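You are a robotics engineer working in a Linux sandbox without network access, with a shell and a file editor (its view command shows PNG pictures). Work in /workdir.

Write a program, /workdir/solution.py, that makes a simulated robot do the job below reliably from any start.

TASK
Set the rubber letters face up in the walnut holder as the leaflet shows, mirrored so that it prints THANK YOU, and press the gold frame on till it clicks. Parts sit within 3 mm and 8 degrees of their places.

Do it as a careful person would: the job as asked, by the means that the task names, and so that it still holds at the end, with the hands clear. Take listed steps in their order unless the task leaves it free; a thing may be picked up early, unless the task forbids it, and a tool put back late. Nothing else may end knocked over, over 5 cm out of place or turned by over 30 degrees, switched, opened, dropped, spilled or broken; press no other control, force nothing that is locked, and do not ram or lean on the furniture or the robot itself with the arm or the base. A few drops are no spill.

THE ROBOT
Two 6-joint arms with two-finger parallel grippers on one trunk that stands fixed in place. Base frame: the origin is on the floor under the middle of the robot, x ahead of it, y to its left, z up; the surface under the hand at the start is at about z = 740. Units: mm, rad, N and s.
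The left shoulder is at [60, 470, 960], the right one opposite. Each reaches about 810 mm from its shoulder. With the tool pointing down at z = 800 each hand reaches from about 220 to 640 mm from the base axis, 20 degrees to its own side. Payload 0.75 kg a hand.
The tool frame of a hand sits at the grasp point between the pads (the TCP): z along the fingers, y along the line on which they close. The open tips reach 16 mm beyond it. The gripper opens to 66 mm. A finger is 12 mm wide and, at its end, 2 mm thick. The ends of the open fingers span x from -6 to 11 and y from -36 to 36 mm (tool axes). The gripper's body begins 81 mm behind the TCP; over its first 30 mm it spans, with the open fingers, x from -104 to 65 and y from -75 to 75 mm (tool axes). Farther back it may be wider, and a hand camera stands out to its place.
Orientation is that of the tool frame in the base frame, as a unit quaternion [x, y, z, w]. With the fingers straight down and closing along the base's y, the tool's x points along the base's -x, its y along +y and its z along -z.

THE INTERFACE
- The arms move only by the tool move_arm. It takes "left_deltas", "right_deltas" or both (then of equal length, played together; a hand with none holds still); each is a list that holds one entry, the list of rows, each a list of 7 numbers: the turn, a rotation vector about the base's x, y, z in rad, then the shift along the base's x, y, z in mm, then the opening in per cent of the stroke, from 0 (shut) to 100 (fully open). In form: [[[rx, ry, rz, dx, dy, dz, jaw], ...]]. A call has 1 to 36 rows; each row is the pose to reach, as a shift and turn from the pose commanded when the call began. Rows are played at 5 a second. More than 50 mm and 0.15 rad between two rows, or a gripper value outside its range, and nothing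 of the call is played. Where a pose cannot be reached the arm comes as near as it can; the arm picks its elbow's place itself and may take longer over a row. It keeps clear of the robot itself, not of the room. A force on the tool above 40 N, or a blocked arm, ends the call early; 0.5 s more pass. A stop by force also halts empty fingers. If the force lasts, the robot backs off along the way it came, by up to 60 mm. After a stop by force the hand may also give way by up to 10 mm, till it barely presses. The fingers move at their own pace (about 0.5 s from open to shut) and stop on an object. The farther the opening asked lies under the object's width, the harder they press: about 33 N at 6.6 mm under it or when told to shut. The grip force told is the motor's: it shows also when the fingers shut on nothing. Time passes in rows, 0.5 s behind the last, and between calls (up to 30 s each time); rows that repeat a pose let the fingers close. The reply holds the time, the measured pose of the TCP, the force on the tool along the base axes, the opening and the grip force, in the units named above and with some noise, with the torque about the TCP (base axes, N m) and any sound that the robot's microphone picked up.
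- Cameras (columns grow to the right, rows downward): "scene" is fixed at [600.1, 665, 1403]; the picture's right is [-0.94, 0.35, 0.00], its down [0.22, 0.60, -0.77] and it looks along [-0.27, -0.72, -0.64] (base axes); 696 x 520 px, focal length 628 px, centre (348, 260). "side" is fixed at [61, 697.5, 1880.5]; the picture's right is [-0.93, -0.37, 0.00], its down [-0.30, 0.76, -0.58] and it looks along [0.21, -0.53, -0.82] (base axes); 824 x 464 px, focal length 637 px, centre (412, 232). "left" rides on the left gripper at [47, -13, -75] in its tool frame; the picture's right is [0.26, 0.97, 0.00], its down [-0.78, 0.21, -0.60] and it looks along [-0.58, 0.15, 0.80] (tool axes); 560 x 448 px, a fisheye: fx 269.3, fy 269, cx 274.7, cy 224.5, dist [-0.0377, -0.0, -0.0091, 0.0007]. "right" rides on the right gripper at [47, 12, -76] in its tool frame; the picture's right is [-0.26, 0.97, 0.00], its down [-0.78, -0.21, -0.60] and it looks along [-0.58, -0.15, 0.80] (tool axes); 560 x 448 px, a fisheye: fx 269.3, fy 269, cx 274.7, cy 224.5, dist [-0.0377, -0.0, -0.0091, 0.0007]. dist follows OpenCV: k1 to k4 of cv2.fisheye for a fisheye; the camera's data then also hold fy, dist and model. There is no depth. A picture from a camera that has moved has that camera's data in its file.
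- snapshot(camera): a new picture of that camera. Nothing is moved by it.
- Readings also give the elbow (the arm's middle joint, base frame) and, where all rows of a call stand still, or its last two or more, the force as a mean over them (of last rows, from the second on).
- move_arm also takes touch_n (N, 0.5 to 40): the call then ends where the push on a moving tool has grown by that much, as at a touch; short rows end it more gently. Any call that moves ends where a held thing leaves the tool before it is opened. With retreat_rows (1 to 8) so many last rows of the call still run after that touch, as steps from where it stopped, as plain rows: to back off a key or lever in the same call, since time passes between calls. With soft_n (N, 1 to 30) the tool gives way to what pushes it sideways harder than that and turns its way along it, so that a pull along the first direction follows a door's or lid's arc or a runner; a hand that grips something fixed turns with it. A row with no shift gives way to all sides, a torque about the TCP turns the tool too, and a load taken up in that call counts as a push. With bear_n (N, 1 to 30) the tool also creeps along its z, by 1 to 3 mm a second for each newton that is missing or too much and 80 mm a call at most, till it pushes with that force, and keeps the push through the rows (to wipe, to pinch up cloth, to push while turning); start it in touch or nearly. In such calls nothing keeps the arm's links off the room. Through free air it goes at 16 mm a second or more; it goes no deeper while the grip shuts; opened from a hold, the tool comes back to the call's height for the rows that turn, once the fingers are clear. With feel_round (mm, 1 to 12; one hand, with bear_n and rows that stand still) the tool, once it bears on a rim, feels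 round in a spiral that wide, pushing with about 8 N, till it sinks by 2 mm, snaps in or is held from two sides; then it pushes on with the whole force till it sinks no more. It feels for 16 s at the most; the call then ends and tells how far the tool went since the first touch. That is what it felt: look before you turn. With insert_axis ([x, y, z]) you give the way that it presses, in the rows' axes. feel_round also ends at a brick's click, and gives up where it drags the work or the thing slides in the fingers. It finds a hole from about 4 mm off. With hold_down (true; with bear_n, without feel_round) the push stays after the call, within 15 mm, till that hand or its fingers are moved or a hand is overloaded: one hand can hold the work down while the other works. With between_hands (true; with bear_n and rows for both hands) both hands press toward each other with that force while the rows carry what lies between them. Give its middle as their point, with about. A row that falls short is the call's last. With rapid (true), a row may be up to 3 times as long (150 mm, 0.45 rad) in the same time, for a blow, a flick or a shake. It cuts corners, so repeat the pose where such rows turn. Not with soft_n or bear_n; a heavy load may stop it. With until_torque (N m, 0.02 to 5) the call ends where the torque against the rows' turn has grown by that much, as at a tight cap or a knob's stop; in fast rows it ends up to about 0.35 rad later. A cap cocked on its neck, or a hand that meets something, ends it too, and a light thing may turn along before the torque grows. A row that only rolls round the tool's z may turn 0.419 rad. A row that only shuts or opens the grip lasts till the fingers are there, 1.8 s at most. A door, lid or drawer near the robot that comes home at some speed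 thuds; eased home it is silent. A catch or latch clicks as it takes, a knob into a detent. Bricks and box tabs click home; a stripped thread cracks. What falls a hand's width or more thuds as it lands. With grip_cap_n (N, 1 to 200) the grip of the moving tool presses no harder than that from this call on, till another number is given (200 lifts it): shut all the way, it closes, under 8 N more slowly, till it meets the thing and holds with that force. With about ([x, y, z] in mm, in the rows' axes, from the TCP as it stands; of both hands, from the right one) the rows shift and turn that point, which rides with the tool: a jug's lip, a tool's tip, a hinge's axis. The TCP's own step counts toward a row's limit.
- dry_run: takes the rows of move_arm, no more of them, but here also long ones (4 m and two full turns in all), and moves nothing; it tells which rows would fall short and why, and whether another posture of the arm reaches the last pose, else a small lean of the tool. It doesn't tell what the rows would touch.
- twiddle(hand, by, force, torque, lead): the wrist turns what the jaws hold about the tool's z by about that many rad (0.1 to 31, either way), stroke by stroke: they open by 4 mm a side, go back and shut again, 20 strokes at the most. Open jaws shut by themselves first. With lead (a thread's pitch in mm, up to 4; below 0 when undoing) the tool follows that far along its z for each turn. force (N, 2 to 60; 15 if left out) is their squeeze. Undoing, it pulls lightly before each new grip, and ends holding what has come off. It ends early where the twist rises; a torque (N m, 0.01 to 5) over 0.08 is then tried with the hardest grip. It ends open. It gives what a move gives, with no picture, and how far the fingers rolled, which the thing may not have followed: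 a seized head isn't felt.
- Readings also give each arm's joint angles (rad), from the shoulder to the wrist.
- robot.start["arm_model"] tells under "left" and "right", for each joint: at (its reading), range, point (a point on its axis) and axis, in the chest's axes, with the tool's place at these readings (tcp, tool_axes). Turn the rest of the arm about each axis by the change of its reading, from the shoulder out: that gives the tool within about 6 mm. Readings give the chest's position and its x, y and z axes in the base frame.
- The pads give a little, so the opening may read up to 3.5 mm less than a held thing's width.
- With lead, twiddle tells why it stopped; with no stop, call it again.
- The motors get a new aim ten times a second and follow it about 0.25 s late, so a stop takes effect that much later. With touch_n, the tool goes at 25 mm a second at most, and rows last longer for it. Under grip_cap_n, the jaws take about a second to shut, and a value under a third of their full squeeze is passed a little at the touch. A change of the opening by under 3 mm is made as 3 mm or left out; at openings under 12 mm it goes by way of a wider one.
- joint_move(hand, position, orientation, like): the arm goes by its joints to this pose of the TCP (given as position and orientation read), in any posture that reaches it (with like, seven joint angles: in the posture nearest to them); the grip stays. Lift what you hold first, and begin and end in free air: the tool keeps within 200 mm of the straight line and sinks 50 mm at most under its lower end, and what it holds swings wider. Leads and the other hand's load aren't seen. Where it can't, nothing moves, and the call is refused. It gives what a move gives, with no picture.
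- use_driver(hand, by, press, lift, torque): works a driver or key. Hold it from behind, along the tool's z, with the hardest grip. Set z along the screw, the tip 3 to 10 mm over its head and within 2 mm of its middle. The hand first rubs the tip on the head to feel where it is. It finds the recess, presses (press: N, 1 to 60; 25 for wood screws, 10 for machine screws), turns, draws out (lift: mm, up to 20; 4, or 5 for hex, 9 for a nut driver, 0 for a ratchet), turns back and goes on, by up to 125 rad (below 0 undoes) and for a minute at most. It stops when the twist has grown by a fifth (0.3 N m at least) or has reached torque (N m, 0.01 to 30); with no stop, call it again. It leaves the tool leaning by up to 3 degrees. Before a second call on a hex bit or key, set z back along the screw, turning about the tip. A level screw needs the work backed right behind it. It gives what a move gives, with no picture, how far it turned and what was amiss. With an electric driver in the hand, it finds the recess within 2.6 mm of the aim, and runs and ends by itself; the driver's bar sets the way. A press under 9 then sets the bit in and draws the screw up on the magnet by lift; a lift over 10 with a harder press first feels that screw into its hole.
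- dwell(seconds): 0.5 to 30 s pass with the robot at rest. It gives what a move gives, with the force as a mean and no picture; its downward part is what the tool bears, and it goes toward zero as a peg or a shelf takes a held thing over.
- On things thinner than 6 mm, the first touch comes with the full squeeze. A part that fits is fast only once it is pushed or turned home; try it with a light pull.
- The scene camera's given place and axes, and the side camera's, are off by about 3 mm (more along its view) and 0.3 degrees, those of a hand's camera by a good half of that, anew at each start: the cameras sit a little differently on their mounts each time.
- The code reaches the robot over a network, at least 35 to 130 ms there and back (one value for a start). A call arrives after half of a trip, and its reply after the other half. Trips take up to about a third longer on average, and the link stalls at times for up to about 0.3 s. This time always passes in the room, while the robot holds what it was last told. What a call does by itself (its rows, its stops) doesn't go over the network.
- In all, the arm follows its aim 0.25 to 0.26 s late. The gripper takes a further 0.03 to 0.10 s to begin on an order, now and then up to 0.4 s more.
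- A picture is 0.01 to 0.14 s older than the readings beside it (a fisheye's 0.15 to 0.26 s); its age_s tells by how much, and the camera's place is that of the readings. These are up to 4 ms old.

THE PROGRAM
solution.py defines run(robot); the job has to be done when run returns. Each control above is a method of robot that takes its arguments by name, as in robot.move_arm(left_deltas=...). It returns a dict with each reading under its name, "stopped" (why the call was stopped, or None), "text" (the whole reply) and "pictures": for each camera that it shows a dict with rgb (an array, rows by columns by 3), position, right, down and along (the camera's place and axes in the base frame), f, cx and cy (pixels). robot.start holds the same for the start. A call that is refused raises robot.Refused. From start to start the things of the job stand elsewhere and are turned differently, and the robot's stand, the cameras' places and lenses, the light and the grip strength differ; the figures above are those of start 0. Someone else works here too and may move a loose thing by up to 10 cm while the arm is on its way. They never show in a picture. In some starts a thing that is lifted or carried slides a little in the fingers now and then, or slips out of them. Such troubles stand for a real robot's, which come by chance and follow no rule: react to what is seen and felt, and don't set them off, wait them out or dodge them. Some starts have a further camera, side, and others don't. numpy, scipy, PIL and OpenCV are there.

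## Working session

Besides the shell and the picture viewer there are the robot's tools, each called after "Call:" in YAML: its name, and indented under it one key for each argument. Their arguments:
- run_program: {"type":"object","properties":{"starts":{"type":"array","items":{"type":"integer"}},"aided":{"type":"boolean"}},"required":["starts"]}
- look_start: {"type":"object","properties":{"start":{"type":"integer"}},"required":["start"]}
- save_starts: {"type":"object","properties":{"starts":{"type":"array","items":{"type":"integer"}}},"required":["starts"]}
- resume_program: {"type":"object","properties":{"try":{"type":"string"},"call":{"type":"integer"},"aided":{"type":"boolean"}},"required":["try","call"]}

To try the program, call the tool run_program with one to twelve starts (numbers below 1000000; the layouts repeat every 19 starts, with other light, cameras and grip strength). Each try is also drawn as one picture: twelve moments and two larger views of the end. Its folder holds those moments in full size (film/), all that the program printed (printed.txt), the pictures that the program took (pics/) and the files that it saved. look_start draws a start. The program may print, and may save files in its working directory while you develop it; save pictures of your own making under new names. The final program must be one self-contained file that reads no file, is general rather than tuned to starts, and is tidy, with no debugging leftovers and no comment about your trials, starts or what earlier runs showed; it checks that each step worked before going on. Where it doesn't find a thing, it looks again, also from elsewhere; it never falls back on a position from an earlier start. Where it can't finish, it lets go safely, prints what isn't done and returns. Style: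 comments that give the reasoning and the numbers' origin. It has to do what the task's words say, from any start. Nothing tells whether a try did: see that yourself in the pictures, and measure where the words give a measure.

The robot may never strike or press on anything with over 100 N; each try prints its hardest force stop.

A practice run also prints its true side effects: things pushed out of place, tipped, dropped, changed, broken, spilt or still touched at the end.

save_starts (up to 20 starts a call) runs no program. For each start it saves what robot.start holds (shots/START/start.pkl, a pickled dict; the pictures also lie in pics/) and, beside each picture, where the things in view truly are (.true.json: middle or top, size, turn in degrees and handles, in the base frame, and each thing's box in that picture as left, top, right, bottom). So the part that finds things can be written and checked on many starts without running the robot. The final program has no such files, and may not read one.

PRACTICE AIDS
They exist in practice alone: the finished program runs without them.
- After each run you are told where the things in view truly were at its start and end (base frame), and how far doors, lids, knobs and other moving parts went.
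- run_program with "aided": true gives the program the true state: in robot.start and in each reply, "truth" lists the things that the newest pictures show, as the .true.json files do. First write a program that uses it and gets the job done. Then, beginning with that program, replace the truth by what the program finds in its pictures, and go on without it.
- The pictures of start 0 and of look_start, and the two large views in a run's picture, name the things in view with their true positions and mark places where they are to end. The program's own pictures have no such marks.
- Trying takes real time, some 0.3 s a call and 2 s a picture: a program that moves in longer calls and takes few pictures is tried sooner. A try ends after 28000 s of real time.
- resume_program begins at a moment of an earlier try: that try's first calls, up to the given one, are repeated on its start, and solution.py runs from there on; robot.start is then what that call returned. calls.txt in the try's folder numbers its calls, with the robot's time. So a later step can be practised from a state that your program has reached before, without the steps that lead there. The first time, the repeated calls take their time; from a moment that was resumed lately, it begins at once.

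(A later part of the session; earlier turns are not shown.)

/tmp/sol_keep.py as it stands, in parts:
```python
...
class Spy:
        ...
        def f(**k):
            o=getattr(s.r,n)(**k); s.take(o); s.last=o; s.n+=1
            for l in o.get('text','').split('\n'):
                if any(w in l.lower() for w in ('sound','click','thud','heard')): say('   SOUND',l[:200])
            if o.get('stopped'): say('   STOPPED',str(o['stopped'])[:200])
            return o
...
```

```bash
cd /workdir/dev && cat src/p7_find.py
```

```text
# ---------------------------------------------------------------- finding blocks

REGION = np.array([[-208, -376], [205, 320]])   # the free table round the board


def sharpness(view, points):
    """Pixels per mm at the points."""
    return view.lens.f[0] / norm(points - view.eye)


def pale_spots(views, grounds, blockers):
    """Places 11 mm above the ground that have a block's colour from all sides, while
    their surroundings have not, with that contrast; the clearest first."""
    xs, ys = np.arange(-232, 230, 3.), np.arange(-400, 345, 3.)
    points = grid(xs, ys, [0.])
    points[:, 2] = ground_at(points, grounds) + 11
    total, weight = np.zeros((2, len(points)))
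    for view in views:
        seen = view.sees(points) & ~hidden(points, view.eye, blockers)
        trust = seen * np.minimum(sharpness(view, points), 1.5) ** 2
        total += trust * np.log(0.15 + 0.85 * sample(blur(view.pale, 1.5), view.project(points)))
        weight += trust
    pale = np.float32(np.exp((total - 0.5) / (weight + 0.25))).reshape(len(xs), len(ys))
    pale = blur(pale, 1.5)
    # Against the palest pair of opposite neighbours 22 mm off, a long edge shows none.
    pairs = [(np.roll(pale, way, (0, 1)) + np.roll(pale, np.negative(way), (0, 1))) / 2
             for way in ((7, 0), (7, 3), (5, 5), (3, 7), (0, 7), (-3, 7), (-5, 5), (-7, 3))]
    contrast = (pale - np.max(pairs, 0)).ravel()
    contrast[(points[:, :2] < REGION[0]).any(1) | (points[:, :2] > REGION[1]).any(1)] = 0
    spots = []
    while contrast.max() > 0.12 and len(spots) < 16:
        spots.append((points[contrast.argmax()], contrast.max()))
        contrast[norm(points[:, :2] - spots[-1][0][:2]) < 19] = 0
    return spots


def best_views(views, point, blockers):
    """The three sharpest of the views that show the whole of a block at this point."""
    round_it = point + grid([-9, 9], [-9, 9], [-4, 12])
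    views = [view for view in views if view.sees(round_it).all()
             and not hidden(round_it[1::2], view.eye, blockers).any()]
    return sorted(views, key=lambda view: -sharpness(view, point))[:3]


@functools.lru_cache(None)
def glyph_picture(letter):
    """The middle 17 mm of a face at 2 pixels per mm, x down and y across."""
    fine = np.full((136, 136), 255, np.uint8)
    cv2.fillPoly(fine, [np.int32(np.round((np.array(polygon)[:, ::-1] + 8.5) * 128 - 8))
                        for polygon in GLYPHS[letter]], 0, shift=4)
    return blur(np.float32(cv2.resize(fine, (34, 34), interpolation=cv2.INTER_AREA)), 1.3)


def read_face(views, T, yaws, slack):
    """Which letter lies on top of a block near pose T, within `slack` mm and turned by
    one of the yaws: the correlation with the pictures, the letter and its pose."""
    steps = np.arange(-8.25 - slack, 8.3 + slack, 0.5)
    face = grid(steps, steps, [BLOCK_TOP - 0.5]).reshape(len(steps), len(steps), 3)
    top = apply(T, BLOCK_TOP * UP)
    trust = np.array([(sharpness(view, top) * unit(view.eye - top) @ T[:3, 2]) ** 2
                      for view in views])
    best = (0., None, T)
    for yaw in yaws:
        turned = T @ pose(rz(yaw))
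        patches = [sample(view.rgb, view.project(apply(turned, face))).mean(-1) for view in views]
        for letter in LETTERS:
            match = sum(w * cv2.matchTemplate(patch, glyph_picture(letter), cv2.TM_CCOEFF_NORMED)
                        for w, patch in zip(trust / trust.sum(), patches))
            if match.max() > best[0]:
                shift = np.array(np.unravel_index(match.argmax(), match.shape)) / 2 - slack
                best = (match.max(), letter, turned @ pose(p=[*shift, 0]))
    return best


def fit_block(views, T, letter, blockers, cov, reaches=(4, 3, 2, 2)):
    return refine(views, lambda T, eye: block_outline(T, eye, letter, blockers),
                  T, T, apply(T, MIDDLE), cov, reaches)


def right_way_up(views, T, letter):
    """An H differs from its half turn only by its bar, 0.4 mm above its stems' middle."""
    if letter != "H":
        return T
    ys, height = np.arange(-8, 8.1, 0.25), 0
    for view in views:
        for sign, xs in ((1, [-1, 0, 1]), (-1, [-4.5, -4, -3.5, 3.5, 4, 4.5])):
            strip = apply(T, grid(xs, ys, [BLOCK_TOP - 0.7])).reshape(len(xs), -1, 3)
            grey = sample(view.rgb, view.project(strip)).mean((0, 2))
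            dark = ramp(grey - grey.min(), 0.7 * np.ptp(grey) + 1e-6, 0.3 * np.ptp(grey))
            height += sign * (dark @ ys) / dark.sum()
    return T if height > 0 else T @ HALF_TURN


def levels(point, grounds):
    """The heights on which a block near this point may rest, a pocket's floor included."""
    heights = set(ground_at(point + grid([-8, 8], [-8, 8], [0]), grounds))
    return heights | {HOLDER_TOP - POCKET_DEPTH} if HOLDER_TOP in heights else heights


class Block:
    """A loose block: its pose, and its letter or None while that has not been read."""

    def __init__(self, T, letter):
        self.T, self.letter = T, letter
        self.upright = T[2, 2] > 0.98
        self.inspected = False      # from close by

    @property
    def middle(self):
        return apply(self.T, MIDDLE)


def find_upright(views, point, grounds, blockers):
    """The block that stands face up near the point, if one does. The right letter
    correlates by about 0.9, anything else by 0.7 at the most."""
    match, letter, T = max((read_face(views, pose(p=[*point[:2], z]), np.arange(36) * 10 * DEG, 7)
                            for z in levels(point, grounds)), key=lambda found: found[0])
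    if match < 0.8:
        return None
    turns = range(0, 180, 15) if letter == "O" else (0,)    # only its foot tells an O's turn
    fit = max((fit_block(views, T @ pose(rz(turn * DEG)), letter, blockers,
                         spread([2, 2, 1], [1, 1, 6])) for turn in turns), key=lambda f: f.share)
    return Block(right_way_up(views, fit.T, letter), letter) if fit.share > 0.5 else None


# How a block can rest on the level: on its foot, its letter, a flat side, a stepped
# side, and that side's two edges (16 degrees on). Against something else, it leans anyhow.
RESTING = [np.eye(3), rx(np.pi), ry(np.pi / 2), rx(np.pi / 2), rx(106.2 * DEG)]
LEANING = [turn(a * DEG) for turn in (rx, ry) for a in (25, 60, 125, 155)] + [
    rx(a * DEG) @ rz(b * DEG) for a in (30, 70, 110, 150) for b in (45, 135)]


def set_down(R, places, grounds):
    """The origins of a block, turned by R, that rests with its middle over each place."""
    return lowered((BODY_EDGES[::2, POINT] - MIDDLE) @ R.T, places, grounds) - R @ MIDDLE


def silhouette_score(views, T, places, blockers, blur_mm):
    """How well a block's silhouette meets the border of the pale, for each origin."""
    total = weight = 0
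    for view in views:
        outline = block_outline(T, view.eye, None, blockers)
        outline = outline[outline[:, WEIGHT] == 1]
        outline[:, KIND] = PALE
        sigma = float(np.ceil(blur_mm * sharpness(view, T[:3, 3])))
        if len(outline):
            total += agreement(view, outline, T[:3, :3], places, sigma)
            weight += len(outline) * min(sharpness(view, T[:3, 3]), 1)
    return total / (weight + 10) + np.zeros(len(places))


def face_darkness(views, T):
    """How much darker the darkest third of the letter's face is than its brightest,
    in the view that faces it best; None if none does."""
    top = apply(T, BLOCK_TOP * UP)
    view = max(views, key=lambda view: unit(view.eye - top) @ T[:3, 2])
    if unit(view.eye - top) @ T[:3, 2] < 0.3:
        return None
    face = apply(T, grid(np.arange(-6.5, 7), np.arange(-6.5, 7), [BLOCK_TOP - 0.5]))
    return np.ptp(np.percentile(sample(view.log, view.project(face)).mean(-1), (15, 85)))


def judge(views, T, blockers):
    """How well a block with this pose explains the views: 0.9 or more if it is right,
    under 0.6 on bare ground. Each view may be a millimetre off, so the outline settles
    in each by itself."""
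    score = 0
    for view in views:
        fit = fit_block([view], T, None, blockers, spread(0.8, 0.7), (4, 2, 2))
        score += fit.share + silhouette_score([view], fit.T, fit.T[None, :3, 3], blockers, 0.5)[0]
    darkness = face_darkness(views, T)      # a letter makes about 1.2, a bare face 0.1
    return score / len(views) + (0 if darkness is None else 0.3 * ramp(darkness, 0.3, 0.8) - 0.15)


def toppled(point, blockers):
    """The poses of a block that has toppled in a free pocket near the point. Across the
    holder it leans on the rim by 37 degrees, along it on its neighbour by 27."""
    leans = [(ry(way * 37 * DEG), [2 * way, 0, 6]) for way in (1, -1)]
    leans += [(rx(way * 27 * DEG), [0, -2 * way, 10]) for way in (1, -1)]
    free = [place for place in map(pocket_place, range(9))
            if norm(place - point) < 28 and distances(place[None] + 8 * UP, blockers)[0] > 0]
    return [pose(R, place + middle - R @ MIDDLE) for place in free for lean, middle in leans
            for R in (lean @ rz(np.pi / 2), lean @ rz(-np.pi / 2))]


def guess_poses(views, point, tilts, grounds, blockers):
    """For each of these tilts and each yaw, the likeliest pose near the point; best first."""
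    places, guesses = point + grid(np.arange(-14, 15, 3.5), np.arange(-14, 15, 3.5), [0]), []
    for R in (rz(yaw * DEG) @ tilt for tilt in tilts for yaw in range(0, 360, 15)):
        origins = set_down(R, places, grounds)
        score = silhouette_score(views, pose(R, np.median(origins, 0)), origins, blockers, 1.4)
        guesses.append((score.max(), pose(R, origins[score.argmax()])))
    return [T for _, T in sorted(guesses, key=lambda guess: -guess[0])]


def find_lying(views, point, grounds, blockers, hints):
    """The block that lies anyhow near the point, and how well it fits. The hints are
    poses to try too. As long as a block shows but no pose is right, the search widens."""
    level, loose = spread([2, 2, 0.7], [1.5, 1.5, 8]), spread(2, 12)
    searches = [(hints + toppled(point, blockers), spread(2, 5), 0.),
                (guess_poses(views, point, RESTING, grounds, blockers), level, 0.08),
                (guess_poses(views, point, LEANING, grounds, blockers), loose, 0.)]
    if HOLDER_TOP in levels(point, grounds):        # it may have sunk into a pocket
        floors = [BOARD_BOX, box([*-HOLDER, 0], [*HOLDER, HOLDER_TOP - POCKET_DEPTH])]
        searches.append((guess_poses(views, point, RESTING + LEANING, floors, blockers), loose, 0.))
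    found = []
    for first in range(0, 60, 10):
        for guesses, cov, bonus in searches:
            for T in guesses[first:first + 10]:
                T = fit_block(views, T, None, blockers, cov, (6, 4, 3, 2, 2)).T
                found.append((judge(views, T, blockers) + bonus, T))
        score, T = max(found, key=lambda pair: pair[0])
        if not 0.6 < score < 1:
            break
    facing = [view for view in views if unit(view.eye - T[:3, 3]) @ T[:3, 2] > 0.55]
    if facing:
        match, letter, read = read_face(facing, T, (0, np.pi), 2)
        if match > 0.8:
            T = fit_block(views, T @ pose(inv(T)[:3, :3] @ read[:3, :3]), letter, blockers,
                          spread(1.5, 3)).T
            return Block(right_way_up(facing, T, letter), letter if T[2, 2] > 0.5 else None), score
    return Block(T, None), score
```

Call:
run_program:
  starts: [236,237,238,239,240,241,242,243,244,245,246,247]

```text
start 236: the program ran to its end; ended at 680 s after 350 calls; force stops 0; side effects: none; picture: runs/032_start236/film.png
truly, at the start (base frame, mm): letter t block middle [365.0, -94.0, 764.0], turned -171.0 degrees; letter h block middle [581.0, -267.0, 764.0], turned -24.0 degrees; letter a block middle [411.0, -232.0, 764.0], turned 92.0 degrees; letter n block middle [364.0, -162.0, 764.0], turned -148.0 degrees; letter k block middle [410.0, -414.0, 749.0], turned 27.0 degrees; maple leaf block middle [472.0, 192.0, 752.0], turned -153.0 degrees; letter y block middle [438.0, 74.0, 764.0], turned 116.0 degrees; letter o block middle [472.0, -342.0, 764.0], turned 156.0 degrees; letter u block middle [420.0, 127.0, 764.0], turned 27.0 degrees; gold retaining frame middle [555.0, -115.0, 757.0], turned -90.0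 degrees; walnut stamp holder middle [470.0, -115.0, 765.0], turned -90.0 degrees; letter stamp board middle [470.0, -115.0, 749.0], turned -90.0 degrees; leaflet middle [719.0, -218.0, 873.0], turned -90.0 degrees; leaf-stamped t-shirt middle [498.0, -556.0, 770.0], its own corners (two of the hem, then the upper outer ends) [[517.0, -507.0, 742.0], [512.0, -573.0, 741.0], [515.0, -640.0, 741.0], [459.0, -493.0, 741.0]], the middle of its top edge [487.0, -609.0, 767.0], 21% lying open
truly, at the end (base frame, mm): letter t block middle [470.0, -207.0, 782.0], turned -90.0 degrees; letter h block middle [470.0, -184.0, 782.0], turned -90.0 degrees; letter a block middle [470.0, -161.0, 782.0], turned -90.0 degrees; letter n block middle [470.0, -138.0, 782.0], turned 90.0 degrees; letter k block middle [470.0, -115.0, 782.0], turned -90.0 degrees; maple leaf block middle [470.0, -92.0, 782.0], turned -90.0 degrees; letter y block middle [470.0, -69.0, 782.0], turned -90.0 degrees; letter o block middle [470.0, -46.0, 782.0], turned 90.0 degrees; letter u block middle [470.0, -23.0, 782.0], turned -90.0 degrees; gold retaining frame middle [470.0, -115.0, 780.0], turned -90.0 degrees; leaf-stamped t-shirt middle [498.0, -556.0, 770.0], its own corners (two of the hem, then the upper outer ends) [[517.0, -507.0, 742.0], [512.0, -573.0, 741.0], [515.0, -640.0, 741.0], [459.0, -493.0, 741.0]], the middle of its top edge [487.0, -609.0, 767.0], 21% lying open; walnut stamp holder middle [470.0, -115.0, 765.0], turned -90.0 degrees; letter stamp board middle [470.0, -115.0, 749.0], turned -90.0 degrees
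The stamp is set and closed.

start 237: the program ran to its end; ended at 602 s after 311 calls; force stops 0; side effects: none; picture: runs/032_start237/film.png
truly, at the start (base frame, mm): letter t block middle [460.0, 126.0, 764.0], turned 38.0 degrees; letter h block middle [428.0, -274.0, 764.0], turned -78.0 degrees; letter a block middle [306.0, -271.0, 764.0], turned -105.0 degrees; letter n block middle [385.0, 233.0, 752.0], turned -13.0 degrees; letter k block middle [327.0, -202.0, 764.0], turned 149.0 degrees; maple leaf block middle [348.0, -123.0, 764.0], turned 23.0 degrees; letter y block middle [337.0, -33.0, 764.0], turned 65.0 degrees; letter o block middle [526.0, -269.0, 764.0], turned -84.0 degrees; letter u block middle [321.0, 113.0, 764.0], turned -126.0 degrees; gold retaining frame middle [505.0, -65.0, 757.0], turned -90.0 degrees; walnut stamp holder middle [420.0, -65.0, 765.0], turned -90.0 degrees; letter stamp board middle [420.0, -65.0, 749.0], turned -90.0 degrees; leaflet middle [686.0, -141.0, 873.0], turned -84.0 degrees; leaf-stamped t-shirt middle [448.0, -506.0, 770.0], its own corners (two of the hem, then the upper outer ends) [[467.0, -458.0, 742.0], [462.0, -523.0, 741.0], [465.0, -590.0, 741.0], [409.0, -444.0, 741.0]], the middle of its top edge [437.0, -559.0, 767.0], 21% lying open
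truly, at the end (base frame, mm): letter t block middle [420.0, -157.0, 782.0], turned -90.0 degrees; letter h block middle [420.0, -134.0, 782.0], turned -90.0 degrees; letter a block middle [420.0, -111.0, 782.0], turned -90.0 degrees; letter n block middle [420.0, -88.0, 782.0], turned 90.0 degrees; letter k block middle [420.0, -65.0, 782.0], turned -90.0 degrees; maple leaf block middle [420.0, -42.0, 782.0], turned -90.0 degrees; letter y block middle [419.0, -19.0, 782.0], turned -90.0 degrees; letter o block middle [419.0, 4.0, 782.0], turned -90.0 degrees; letter u block middle [420.0, 27.0, 782.0], turned -90.0 degrees; gold retaining frame middle [420.0, -65.0, 780.0], turned -90.0 degrees; leaf-stamped t-shirt middle [448.0, -506.0, 770.0], its own corners (two of the hem, then the upper outer ends) [[467.0, -458.0, 742.0], [462.0, -523.0, 741.0], [465.0, -590.0, 741.0], [409.0, -444.0, 741.0]], the middle of its top edge [437.0, -559.0, 767.0], 21% lying open; walnut stamp holder middle [420.0, -65.0, 765.0], turned -90.0 degrees; letter stamp board middle [420.0, -65.0, 749.0], turned -90.0 degrees
Looking again: a block is not where it was.
The stamp is set and closed.

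start 238: the program ran to its end; ended at 713 s after 343 calls; force stops 0; side effects: none; picture: runs/032_start238/film.png
truly, at the start (base frame, mm): letter t block middle [318.0, 209.0, 764.0], turned -78.0 degrees; letter h block middle [493.0, -303.0, 749.0], turned -125.0 degrees; letter a block middle [405.0, -190.0, 764.0], turned -75.0 degrees; letter n block middle [371.0, 182.0, 764.0], turned -131.0 degrees; letter k block middle [348.0, -143.0, 764.0], turned 15.0 degrees; maple leaf block middle [435.0, 176.0, 764.0], turned 102.0 degrees; letter y block middle [373.0, 130.0, 764.0], turned 33.0 degrees; letter o block middle [303.0, -267.0, 764.0], turned 31.0 degrees; letter u block middle [277.0, 176.0, 749.0], turned -6.0 degrees; gold retaining frame middle [505.0, -15.0, 757.0], turned -90.0 degrees; walnut stamp holder middle [420.0, -15.0, 765.0], turned -90.0 degrees; letter stamp board middle [420.0, -15.0, 749.0], turned -90.0 degrees
truly, at the end (base frame, mm): letter t block middle [419.0, -107.0, 782.0], turned -90.0 degrees; letter h block middle [419.0, -84.0, 782.0], turned -90.0 degrees; letter a block middle [419.0, -62.0, 782.0], turned -90.0 degrees; letter n block middle [419.0, -39.0, 782.0], turned 90.0 degrees; letter k block middle [419.0, -15.0, 782.0], turned -90.0 degrees; maple leaf block middle [419.0, 7.0, 782.0], turned -90.0 degrees; letter y block middle [419.0, 30.0, 782.0], turned -90.0 degrees; letter o block middle [419.0, 53.0, 782.0], turned -90.0 degrees; letter u block middle [419.0, 76.0, 782.0], turned -90.0 degrees; gold retaining frame middle [420.0, -15.0, 780.0], turned -90.0 degrees; leaf-stamped t-shirt middle [448.0, -456.0, 770.0], its own corners (two of the hem, then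 the upper outer ends) [[467.0, -408.0, 742.0], [462.0, -473.0, 741.0], [465.0, -540.0, 741.0], [409.0, -394.0, 741.0]], the middle of its top edge [437.0, -509.0, 767.0], 21% lying open
The stamp is set and closed.

start 239: the program ran to its end; ended at 551 s after 293 calls; force stops 0; side effects: none; picture: runs/032_start239/film.png
truly, at the start (base frame, mm): letter t block middle [279.0, 173.0, 764.0], turned 30.0 degrees; letter h block middle [471.0, -272.0, 749.0], turned 26.0 degrees; letter a block middle [459.0, -121.0, 764.0], turned 34.0 degrees; letter n block middle [276.0, 277.0, 764.0], turned 138.0 degrees; letter k block middle [278.0, -162.0, 764.0], turned 56.0 degrees; maple leaf block middle [292.0, 15.0, 764.0], turned 153.0 degrees; letter y block middle [363.0, 205.0, 764.0], turned -175.0 degrees; letter o block middle [309.0, -89.0, 764.0], turned 1.0 degrees; letter u block middle [506.0, 292.0, 754.0], turned -58.0 degrees; gold retaining frame middle [455.0, 35.0, 757.0], turned -90.0 degrees; walnut stamp holder middle [370.0, 35.0, 765.0], turned -90.0 degrees; letter stamp board middle [370.0, 35.0, 749.0], turned -90.0 degrees; leaflet middle [644.0, -51.0, 873.0], turned -93.0 degrees
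truly, at the end (base frame, mm): letter t block middle [369.0, -57.0, 782.0], turned -90.0 degrees; letter h block middle [369.0, -35.0, 782.0], turned -90.0 degrees; letter a block middle [369.0, -11.0, 782.0], turned -90.0 degrees; letter n block middle [370.0, 12.0, 782.0], turned 90.0 degrees; letter k block middle [370.0, 35.0, 782.0], turned -90.0 degrees; maple leaf block middle [369.0, 57.0, 782.0], turned -90.0 degrees; letter y block middle [369.0, 81.0, 782.0], turned -91.0 degrees; letter o block middle [369.0, 104.0, 782.0], turned -90.0 degrees; letter u block middle [369.0, 126.0, 782.0], turned -90.0 degrees; gold retaining frame middle [370.0, 34.0, 780.0], turned -90.0 degrees; leaf-stamped t-shirt middle [398.0, -406.0, 770.0], its own corners (two of the hem, then the upper outer ends) [[417.0, -358.0, 742.0], [412.0, -423.0, 741.0], [415.0, -490.0, 741.0], [359.0, -344.0, 741.0]], the middle of its top edge [387.0, -459.0, 767.0], 21% lying open; folded yellow t-shirt middle [360.0, -711.0, 750.0], turned -91.0 degrees; walnut stamp holder middle [370.0, 34.0, 765.0], turned -90.0 degrees; letter stamp board middle [370.0, 35.0, 749.0], turned -90.0 degrees
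truly, parts that move: door lever turns from 0 (shut) to 40 (open) degrees: -0 at the start, -0 to -0 on the way, -0 at the end
The stamp is set and closed.

start 240: the program ran to its end; ended at 448 s after 259 calls; force stops 0; side effects: none; picture: runs/032_start240/film.png
truly, at the start (base frame, mm): letter t block middle [535.0, 139.0, 764.0], turned 72.0 degrees; letter h block middle [404.0, -310.0, 764.0], turned 95.0 degrees; letter a block middle [400.0, -259.0, 764.0], turned 82.0 degrees; letter n block middle [330.0, -55.0, 764.0], turned -55.0 degrees; letter k block middle [306.0, -223.0, 764.0], turned -130.0 degrees; maple leaf block middle [308.0, 105.0, 764.0], turned 176.0 degrees; letter y block middle [424.0, 74.0, 764.0], turned -147.0 degrees; letter o block middle [453.0, -252.0, 764.0], turned -58.0 degrees; letter u block middle [308.0, 187.0, 764.0], turned 61.0 degrees; gold retaining frame middle [505.0, -65.0, 757.0], turned -90.0 degrees; walnut stamp holder middle [420.0, -65.0, 765.0], turned -90.0 degrees; letter stamp board middle [420.0, -65.0, 749.0], turned -90.0 degrees; leaflet middle [660.0, -137.0, 873.0], turned -88.0 degrees
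truly, at the end (base frame, mm): letter t block middle [419.0, -158.0, 782.0], turned -90.0 degrees; letter h block middle [419.0, -134.0, 782.0], turned -90.0 degrees; letter a block middle [419.0, -111.0, 782.0], turned -90.0 degrees; letter n block middle [419.0, -89.0, 782.0], turned -90.0 degrees; letter k block middle [419.0, -66.0, 782.0], turned -90.0 degrees; maple leaf block middle [419.0, -42.0, 782.0], turned -90.0 degrees; letter y block middle [419.0, -19.0, 782.0], turned -90.0 degrees; letter o block middle [419.0, 3.0, 782.0], turned 90.0 degrees; letter u block middle [419.0, 27.0, 782.0], turned -90.0 degrees; gold retaining frame middle [420.0, -65.0, 780.0], turned -90.0 degrees; leaf-stamped t-shirt middle [448.0, -506.0, 770.0], its own corners (two of the hem, then the upper outer ends) [[467.0, -458.0, 742.0], [462.0, -523.0, 741.0], [465.0, -590.0, 741.0], [409.0, -444.0, 741.0]], the middle of its top edge [437.0, -559.0, 767.0], 21% lying open; walnut stamp holder middle [420.0, -65.0, 765.0], turned -90.0 degrees; letter stamp board middle [420.0, -65.0, 749.0], turned -90.0 degrees
The stamp is set and closed.

start 241: the program ran to its end; ended at 512 s after 285 calls; force stops 0; side effects: none; picture: runs/032_start241/film.png
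truly, at the start (base frame, mm): letter t block middle [267.0, 127.0, 752.0], turned -93.0 degrees; letter h block middle [351.0, -144.0, 764.0], turned -54.0 degrees; letter a block middle [533.0, -234.0, 764.0], turned -153.0 degrees; letter n block middle [512.0, 173.0, 764.0], turned -52.0 degrees; letter k block middle [445.0, -248.0, 764.0], turned -3.0 degrees; maple leaf block middle [441.0, 186.0, 764.0], turned 122.0 degrees; letter y block middle [338.0, 68.0, 764.0], turned -155.0 degrees; letter o block middle [422.0, -159.0, 764.0], turned 45.0 degrees; letter u block middle [439.0, 249.0, 764.0], turned 116.0 degrees; gold retaining frame middle [505.0, -15.0, 757.0], turned -90.0 degrees; walnut stamp holder middle [420.0, -15.0, 765.0], turned -90.0 degrees; letter stamp board middle [420.0, -15.0, 749.0], turned -90.0 degrees; leaflet middle [671.0, 26.0, 873.0], turned -93.0 degrees
truly, at the end (base frame, mm): letter t block middle [420.0, -106.0, 782.0], turned -90.0 degrees; letter h block middle [420.0, -83.0, 782.0], turned -89.0 degrees; letter a block middle [421.0, -60.0, 782.0], turned -90.0 degrees; letter n block middle [420.0, -37.0, 782.0], turned -90.0 degrees; letter k block middle [420.0, -14.0, 782.0], turned -90.0 degrees; maple leaf block middle [420.0, 9.0, 782.0], turned -90.0 degrees; letter y block middle [420.0, 32.0, 782.0], turned -90.0 degrees; letter o block middle [420.0, 55.0, 782.0], turned -90.0 degrees; letter u block middle [420.0, 78.0, 782.0], turned -90.0 degrees; gold retaining frame middle [420.0, -14.0, 780.0], turned -90.0 degrees; leaf-stamped t-shirt middle [448.0, -456.0, 770.0], its own corners (two of the hem, then the upper outer ends) [[467.0, -408.0, 742.0], [462.0, -473.0, 741.0], [465.0, -540.0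, 741.0], [409.0, -394.0, 741.0]], the middle of its top edge [437.0, -509.0, 767.0], 21% lying open
The stamp is set and closed.

start 242: the program ran to its end; ended at 667 s after 336 calls; force stops 0; side effects: none; picture: runs/032_start242/film.png
truly, at the start (base frame, mm): letter t block middle [556.0, 263.0, 749.0], turned 27.0 degrees; letter h block middle [368.0, -203.0, 764.0], turned 88.0 degrees; letter a block middle [515.0, -179.0, 764.0], turned 70.0 degrees; letter n block middle [552.0, 308.0, 754.0], turned -156.0 degrees; letter k block middle [302.0, -259.0, 749.0], turned -125.0 degrees; maple leaf block middle [316.0, 301.0, 764.0], turned -141.0 degrees; letter y block middle [357.0, 157.0, 764.0], turned 10.0 degrees; letter o block middle [413.0, -202.0, 764.0], turned 66.0 degrees; letter u block middle [304.0, 157.0, 764.0], turned 7.0 degrees; gold retaining frame middle [505.0, 35.0, 757.0], turned -90.0 degrees; walnut stamp holder middle [420.0, 35.0, 765.0], turned -90.0 degrees; letter stamp board middle [420.0, 35.0, 749.0], turned -90.0 degrees; leaf-stamped t-shirt middle [448.0, -406.0, 770.0], its own corners (two of the hem, then the upper outer ends) [[467.0, -358.0, 742.0], [462.0, -423.0, 741.0], [465.0, -490.0, 741.0], [409.0, -344.0, 741.0]], the middle of its top edge [437.0, -459.0, 767.0], 21% lying open; leaflet middle [697.0, 34.0, 873.0], turned -89.0 degrees
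truly, at the end (base frame, mm): letter t block middle [420.0, -57.0, 782.0], turned -90.0 degrees; letter h block middle [420.0, -34.0, 782.0], turned -90.0 degrees; letter a block middle [420.0, -12.0, 782.0], turned -90.0 degrees; letter n block middle [420.0, 12.0, 782.0], turned -90.0 degrees; letter k block middle [420.0, 34.0, 782.0], turned -90.0 degrees; maple leaf block middle [420.0, 58.0, 782.0], turned -90.0 degrees; letter y block middle [420.0, 80.0, 782.0], turned -90.0 degrees; letter o block middle [420.0, 103.0, 782.0], turned -91.0 degrees; letter u block middle [420.0, 127.0, 782.0], turned -90.0 degrees; gold retaining frame middle [420.0, 34.0, 780.0], turned -90.0 degrees; leaf-stamped t-shirt middle [448.0, -406.0, 770.0], its own corners (two of the hem, then the upper outer ends) [[467.0, -358.0, 742.0], [462.0, -423.0, 741.0], [465.0, -490.0, 741.0], [409.0, -344.0, 741.0]], the middle of its top edge [437.0, -459.0, 767.0], 21% lying open; folded yellow t-shirt middle [410.0, -711.0, 750.0], turned -91.0 degrees; walnut stamp holder middle [420.0, 34.0, 765.0], turned -90.0 degrees; letter stamp board middle [420.0, 35.0, 749.0], turned -90.0 degrees
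The stamp is set and closed.

start 243: the program ran to its end; ended at 516 s after 278 calls; force stops 0; side effects: none; picture: runs/032_start243/film.png
truly, at the start (base frame, mm): letter t block middle [392.0, 234.0, 764.0], turned 169.0 degrees; letter h block middle [360.0, -94.0, 764.0], turned -74.0 degrees; letter a block middle [509.0, -228.0, 764.0], turned 96.0 degrees; letter n block middle [312.0, 132.0, 764.0], turned -161.0 degrees; letter k block middle [518.0, -110.0, 764.0], turned 82.0 degrees; maple leaf block middle [316.0, -34.0, 764.0], turned -164.0 degrees; letter y block middle [363.0, 182.0, 764.0], turned -44.0 degrees; letter o block middle [401.0, -133.0, 764.0], turned -128.0 degrees; letter u block middle [313.0, 172.0, 764.0], turned -76.0 degrees; gold retaining frame middle [505.0, 35.0, 757.0], turned -90.0 degrees; walnut stamp holder middle [420.0, 35.0, 765.0], turned -90.0 degrees; letter stamp board middle [420.0, 35.0, 749.0], turned -90.0 degrees; leaf-stamped t-shirt middle [448.0, -406.0, 770.0], its own corners (two of the hem, then the upper outer ends) [[467.0, -358.0, 742.0], [462.0, -423.0, 741.0], [465.0, -490.0, 741.0], [409.0, -344.0, 741.0]], the middle of its top edge [437.0, -459.0, 767.0], 21% lying open; leaflet middle [701.0, -49.0, 873.0], turned -93.0 degrees
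truly, at the end (base frame, mm): letter t block middle [420.0, -58.0, 782.0], turned -90.0 degrees; letter h block middle [420.0, -35.0, 782.0], turned -90.0 degrees; letter a block middle [420.0, -12.0, 782.0], turned -90.0 degrees; letter n block middle [420.0, 11.0, 782.0], turned 90.0 degrees; letter k block middle [420.0, 34.0, 782.0], turned -90.0 degrees; maple leaf block middle [420.0, 57.0, 782.0], turned -90.0 degrees; letter y block middle [420.0, 81.0, 782.0], turned -90.0 degrees; letter o block middle [420.0, 104.0, 782.0], turned -90.0 degrees; letter u block middle [420.0, 126.0, 782.0], turned -90.0 degrees; gold retaining frame middle [420.0, 34.0, 780.0], turned -90.0 degrees; leaf-stamped t-shirt middle [448.0, -406.0, 770.0], its own corners (two of the hem, then the upper outer ends) [[467.0, -358.0, 742.0], [462.0, -423.0, 741.0], [465.0, -490.0, 741.0], [409.0, -344.0, 741.0]], the middle of its top edge [437.0, -459.0, 767.0], 21% lying open; folded yellow t-shirt middle [410.0, -711.0, 750.0], turned -91.0 degrees; walnut stamp holder middle [420.0, 34.0, 765.0], turned -90.0 degrees; letter stamp board middle [420.0, 35.0, 749.0], turned -90.0 degrees
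The stamp is set and closed.

start 244: the program ran to its end; ended at 705 s after 354 calls; force stops 0; side effects: none; picture: runs/032_start244/film.png
truly, at the start (base frame, mm): letter t block middle [439.0, 287.0, 749.0], turned 87.0 degrees; letter h block middle [552.0, -314.0, 749.0], turned 128.0 degrees; letter a block middle [324.0, -137.0, 749.0], turned 113.0 degrees; letter n block middle [366.0, 116.0, 764.0], turned 57.0 degrees; letter k block middle [579.0, -155.0, 764.0], turned -129.0 degrees; maple leaf block middle [512.0, 193.0, 764.0], turned 54.0 degrees; letter y block middle [410.0, -24.0, 764.0], turned 89.0 degrees; letter o block middle [389.0, -173.0, 764.0], turned -165.0 degrees; letter u block middle [353.0, 73.0, 764.0], turned -4.0 degrees; gold retaining frame middle [560.0, 14.0, 757.0], turned 84.0 degrees; walnut stamp holder middle [470.0, -15.0, 765.0], turned -90.0 degrees; letter stamp board middle [470.0, -15.0, 749.0], turned -90.0 degrees; leaf-stamped t-shirt middle [498.0, -456.0, 770.0], its own corners (two of the hem, then the upper outer ends) [[517.0, -408.0, 742.0], [512.0, -473.0, 741.0], [515.0, -540.0, 741.0], [459.0, -394.0, 741.0]], the middle of its top edge [487.0, -509.0, 767.0], 21% lying open
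truly, at the end (base frame, mm): letter t block middle [470.0, -106.0, 782.0], turned -90.0 degrees; letter h block middle [469.0, -83.0, 782.0], turned -90.0 degrees; letter a block middle [469.0, -60.0, 782.0], turned -90.0 degrees; letter n block middle [469.0, -37.0, 782.0], turned 90.0 degrees; letter k block middle [469.0, -15.0, 782.0], turned -90.0 degrees; maple leaf block middle [469.0, 8.0, 782.0], turned -90.0 degrees; letter y block middle [470.0, 31.0, 782.0], turned -90.0 degrees; letter o block middle [469.0, 55.0, 782.0], turned 90.0 degrees; letter u block middle [469.0, 77.0, 782.0], turned -90.0 degrees; gold retaining frame middle [469.0, -14.0, 780.0], turned 90.0 degrees; leaf-stamped t-shirt middle [498.0, -456.0, 770.0], its own corners (two of the hem, then the upper outer ends) [[517.0, -408.0, 742.0], [512.0, -473.0, 741.0], [515.0, -540.0, 741.0], [459.0, -394.0, 741.0]], the middle of its top edge [487.0, -509.0, 767.0], 21% lying open
The stamp is set and closed.

start 245: the program ran to its end; ended at 724 s after 340 calls; force stops 0; side effects: none; picture: runs/032_start245/film.png
truly, at the start (base frame, mm): letter t block middle [352.0, 248.0, 764.0], turned 31.0 degrees; letter h block middle [517.0, -158.0, 764.0], turned -105.0 degrees; letter a block middle [553.0, -298.0, 759.0], turned 32.0 degrees; letter n block middle [326.0, 82.0, 749.0], turned -174.0 degrees; letter k block middle [579.0, -250.0, 764.0], turned -99.0 degrees; maple leaf block middle [588.0, 222.0, 764.0], turned 141.0 degrees; letter y block middle [387.0, 170.0, 764.0], turned 110.0 degrees; letter o block middle [371.0, -151.0, 764.0], turned -39.0 degrees; letter u block middle [539.0, 193.0, 764.0], turned 85.0 degrees; gold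 retaining frame middle [555.0, -15.0, 757.0], turned -90.0 degrees; walnut stamp holder middle [470.0, -15.0, 765.0], turned -90.0 degrees; letter stamp board middle [470.0, -15.0, 749.0], turned -90.0 degrees
truly, at the end (base frame, mm): letter t block middle [470.0, -107.0, 782.0], turned -90.0 degrees; letter h block middle [470.0, -84.0, 782.0], turned -90.0 degrees; letter a block middle [470.0, -61.0, 782.0], turned -90.0 degrees; letter n block middle [470.0, -38.0, 782.0], turned 90.0 degrees; letter k block middle [470.0, -15.0, 782.0], turned -91.0 degrees; maple leaf block middle [470.0, 8.0, 782.0], turned -90.0 degrees; letter y block middle [469.0, 31.0, 782.0], turned -90.0 degrees; letter o block middle [470.0, 54.0, 782.0], turned -90.0 degrees; letter u block middle [469.0, 77.0, 782.0], turned -90.0 degrees; gold retaining frame middle [470.0, -15.0, 780.0], turned -90.0 degrees; leaf-stamped t-shirt middle [498.0, -456.0, 770.0], its own corners (two of the hem, then the upper outer ends) [[517.0, -408.0, 742.0], [512.0, -473.0, 741.0], [515.0, -540.0, 741.0], [459.0, -394.0, 741.0]], the middle of its top edge [487.0, -509.0, 767.0], 21% lying open
Looking again: a block is not where it was.
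The stamp is set and closed.

start 246: the program ran to its end; ended at 643 s after 326 calls; force stops 0; side effects: none; picture: runs/032_start246/film.png
truly, at the start (base frame, mm): letter t block middle [372.0, 80.0, 764.0], turned 81.0 degrees; letter h block middle [356.0, -233.0, 764.0], turned 155.0 degrees; letter a block middle [316.0, -316.0, 749.0], turned 146.0 degrees; letter n block middle [469.0, 90.0, 764.0], turned -174.0 degrees; letter k block middle [575.0, -339.0, 764.0], turned 42.0 degrees; maple leaf block middle [581.0, 106.0, 764.0], turned 3.0 degrees; letter y block middle [448.0, 38.0, 764.0], turned 85.0 degrees; letter o block middle [454.0, -317.0, 764.0], turned 146.0 degrees; letter u block middle [384.0, 132.0, 764.0], turned -141.0 degrees; gold retaining frame middle [555.0, -115.0, 757.0], turned -90.0 degrees; leaf-stamped t-shirt middle [498.0, -556.0, 770.0], its own corners (two of the hem, then the upper outer ends) [[517.0, -508.0, 742.0], [512.0, -573.0, 741.0], [515.0, -640.0, 741.0], [459.0, -494.0, 741.0]], the middle of its top edge [487.0, -609.0, 767.0], 21% lying open; walnut stamp holder middle [470.0, -115.0, 765.0], turned -90.0 degrees; letter stamp board middle [470.0, -115.0, 749.0], turned -90.0 degrees; leaflet middle [735.0, -171.0, 873.0], turned -82.0 degrees
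truly, at the end (base frame, mm): letter t block middle [471.0, -207.0, 782.0], turned -90.0 degrees; letter h block middle [470.0, -184.0, 782.0], turned -90.0 degrees; letter a block middle [470.0, -161.0, 782.0], turned -90.0 degrees; letter n block middle [470.0, -138.0, 782.0], turned 91.0 degrees; letter k block middle [471.0, -115.0, 782.0], turned -90.0 degrees; maple leaf block middle [471.0, -92.0, 782.0], turned -89.0 degrees; letter y block middle [470.0, -69.0, 782.0], turned -90.0 degrees; letter o block middle [470.0, -46.0, 782.0], turned 90.0 degrees; letter u block middle [470.0, -23.0, 782.0], turned -90.0 degrees; gold retaining frame middle [471.0, -115.0, 780.0], turned -90.0 degrees; leaf-stamped t-shirt middle [498.0, -556.0, 770.0], its own corners (two of the hem, then the upper outer ends) [[517.0, -508.0, 742.0], [512.0, -573.0, 741.0], [515.0, -640.0, 741.0], [459.0, -494.0, 741.0]], the middle of its top edge [487.0, -609.0, 767.0], 21% lying open; walnut stamp holder middle [471.0, -115.0, 765.0], turned -90.0 degrees; letter stamp board middle [470.0, -115.0, 749.0], turned -90.0 degrees
The stamp is set and closed.

start 247: the program ran to its end; ended at 860 s after 417 calls; force stops 0; side effects: none; picture: runs/032_start247/film.png
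truly, at the start (base frame, mm): letter t block middle [561.0, 209.0, 749.0], turned -174.0 degrees; letter h block middle [457.0, -151.0, 764.0], turned -112.0 degrees; letter a block middle [268.0, -237.0, 749.0], turned -151.0 degrees; letter n block middle [303.0, 148.0, 764.0], turned -114.0 degrees; letter k block middle [380.0, -219.0, 764.0], turned -53.0 degrees; maple leaf block middle [308.0, 304.0, 764.0], turned 88.0 degrees; letter y block middle [361.0, 82.0, 764.0], turned -126.0 degrees; letter o block middle [380.0, -179.0, 764.0], turned 87.0 degrees; letter u block middle [492.0, 214.0, 764.0], turned 97.0 degrees; gold retaining frame middle [505.0, 35.0, 757.0], turned -90.0 degrees; walnut stamp holder middle [420.0, 35.0, 765.0], turned -90.0 degrees; letter stamp board middle [420.0, 35.0, 749.0], turned -90.0 degrees; leaflet middle [697.0, 111.0, 873.0], turned -88.0 degrees; leaf-stamped t-shirt middle [448.0, -406.0, 770.0], its own corners (two of the hem, then the upper outer ends) [[467.0, -358.0, 742.0], [462.0, -423.0, 741.0], [465.0, -490.0, 741.0], [409.0, -344.0, 741.0]], the middle of its top edge [437.0, -459.0, 767.0], 21% lying open
truly, at the end (base frame, mm): letter t block middle [420.0, -57.0, 782.0], turned -90.0 degrees; letter h block middle [420.0, -34.0, 782.0], turned -90.0 degrees; letter a block middle [420.0, -12.0, 782.0], turned -90.0 degrees; letter n block middle [420.0, 12.0, 782.0], turned 90.0 degrees; letter k block middle [420.0, 34.0, 782.0], turned -91.0 degrees; maple leaf block middle [420.0, 57.0, 782.0], turned -91.0 degrees; letter y block middle [420.0, 80.0, 782.0], turned -90.0 degrees; letter o block middle [420.0, 103.0, 782.0], turned -90.0 degrees; letter u block middle [420.0, 126.0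, 782.0], turned -90.0 degrees; gold retaining frame middle [420.0, 34.0, 780.0], turned -90.0 degrees; leaf-stamped t-shirt middle [448.0, -406.0, 770.0], its own corners (two of the hem, then the upper outer ends) [[467.0, -358.0, 742.0], [462.0, -423.0, 741.0], [465.0, -490.0, 741.0], [409.0, -344.0, 741.0]], the middle of its top edge [437.0, -459.0, 767.0], 21% lying open; folded yellow t-shirt middle [410.0, -711.0, 750.0], turned -91.0 degrees; walnut stamp holder middle [420.0, 34.0, 765.0], turned -90.0 degrees; letter stamp board middle [420.0, 35.0, 749.0], turned -90.0 degrees
Looking again: the fingers do not get hold of a part.
Looking again: a block is not where it was.
The stamp is set and closed.
```

View /workdir/runs/032_start247/film.png

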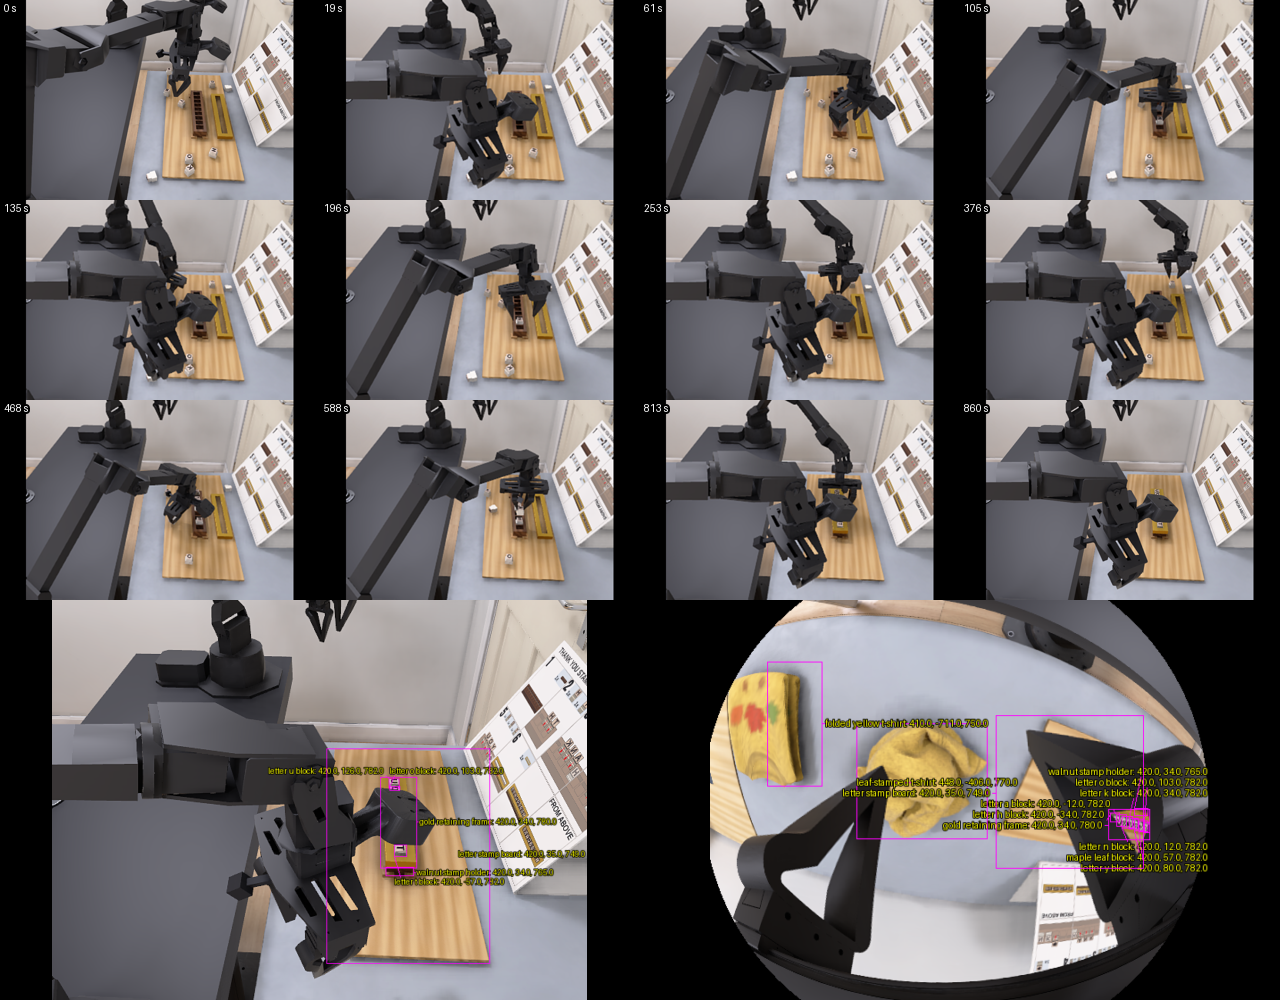

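```bash
cd /workdir; cp -r dev/src dev/src_032; cat runs/032_start247/printed.txt; ls runs/032_start247 runs/032_start247/film | head -30; cat dev/contact.py
```

```text
Looking again: the fingers do not get hold of a part.
Looking again: a block is not where it was.
The stamp is set and closed.
runs/032_start247:
calls.txt
film
film.png
pics
printed.txt
solution.py

runs/032_start247/film:
00_0s.png
01_19s.png
02_61s.png
03_105s.png
04_135s.png
05_196s.png
06_253s.png
07_376s.png
08_468s.png
09_588s.png
10_813s.png
11_860s.png
import sys,glob,cv2,numpy as np
d=sys.argv[1]; a,b=int(sys.argv[2]),int(sys.argv[3]); w=int(sys.argv[4]) if len(sys.argv)>4 else 200
F=sorted(glob.glob(f'/workdir/runs/{d}/pics/*.png'),key=lambda f:int(f.split('/')[-1].split('_')[0]))
ims=[]
for k,f in list(enumerate(F))[a:b]:
    im=cv2.resize(cv2.imread(f),(w,w*4//5),interpolation=cv2.INTER_AREA)
    cv2.putText(im,f"{k}:{f.split('/')[-1][:5]}",(2,12),0,0.45,(0,0,255),1); ims.append(im)
n=1600//w; ims+=[ims[0]*0]*(-len(ims)%n)
cv2.imwrite('/tmp/t.png',np.vstack([np.hstack(ims[k:k+n]) for k in range(0,len(ims),n)]))
print(len(F))
```

```bash
cd /workdir/dev && cat > /tmp/q.py <<'E'
import glob,cv2,numpy as np
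ims=[]
for st in range(236,248):
    F=sorted(glob.glob(f'/workdir/runs/032_start{st}/pics/*.png'),key=lambda f:int(f.split('/')[-1].split('_')[0]))
    im=cv2.imread(F[-1])[60:340,80:480]; cv2.putText(im,str(st),(4,16),0,0.6,(0,0,255),2); ims.append(im)
cv2.imwrite('/tmp/t2.png',np.vstack([np.hstack(ims[k:k+4]) for k in range(0,12,4)]))
E
python3 /tmp/q.py; python3 contact.py 032_start247 10 90 160
```

```text
119
```

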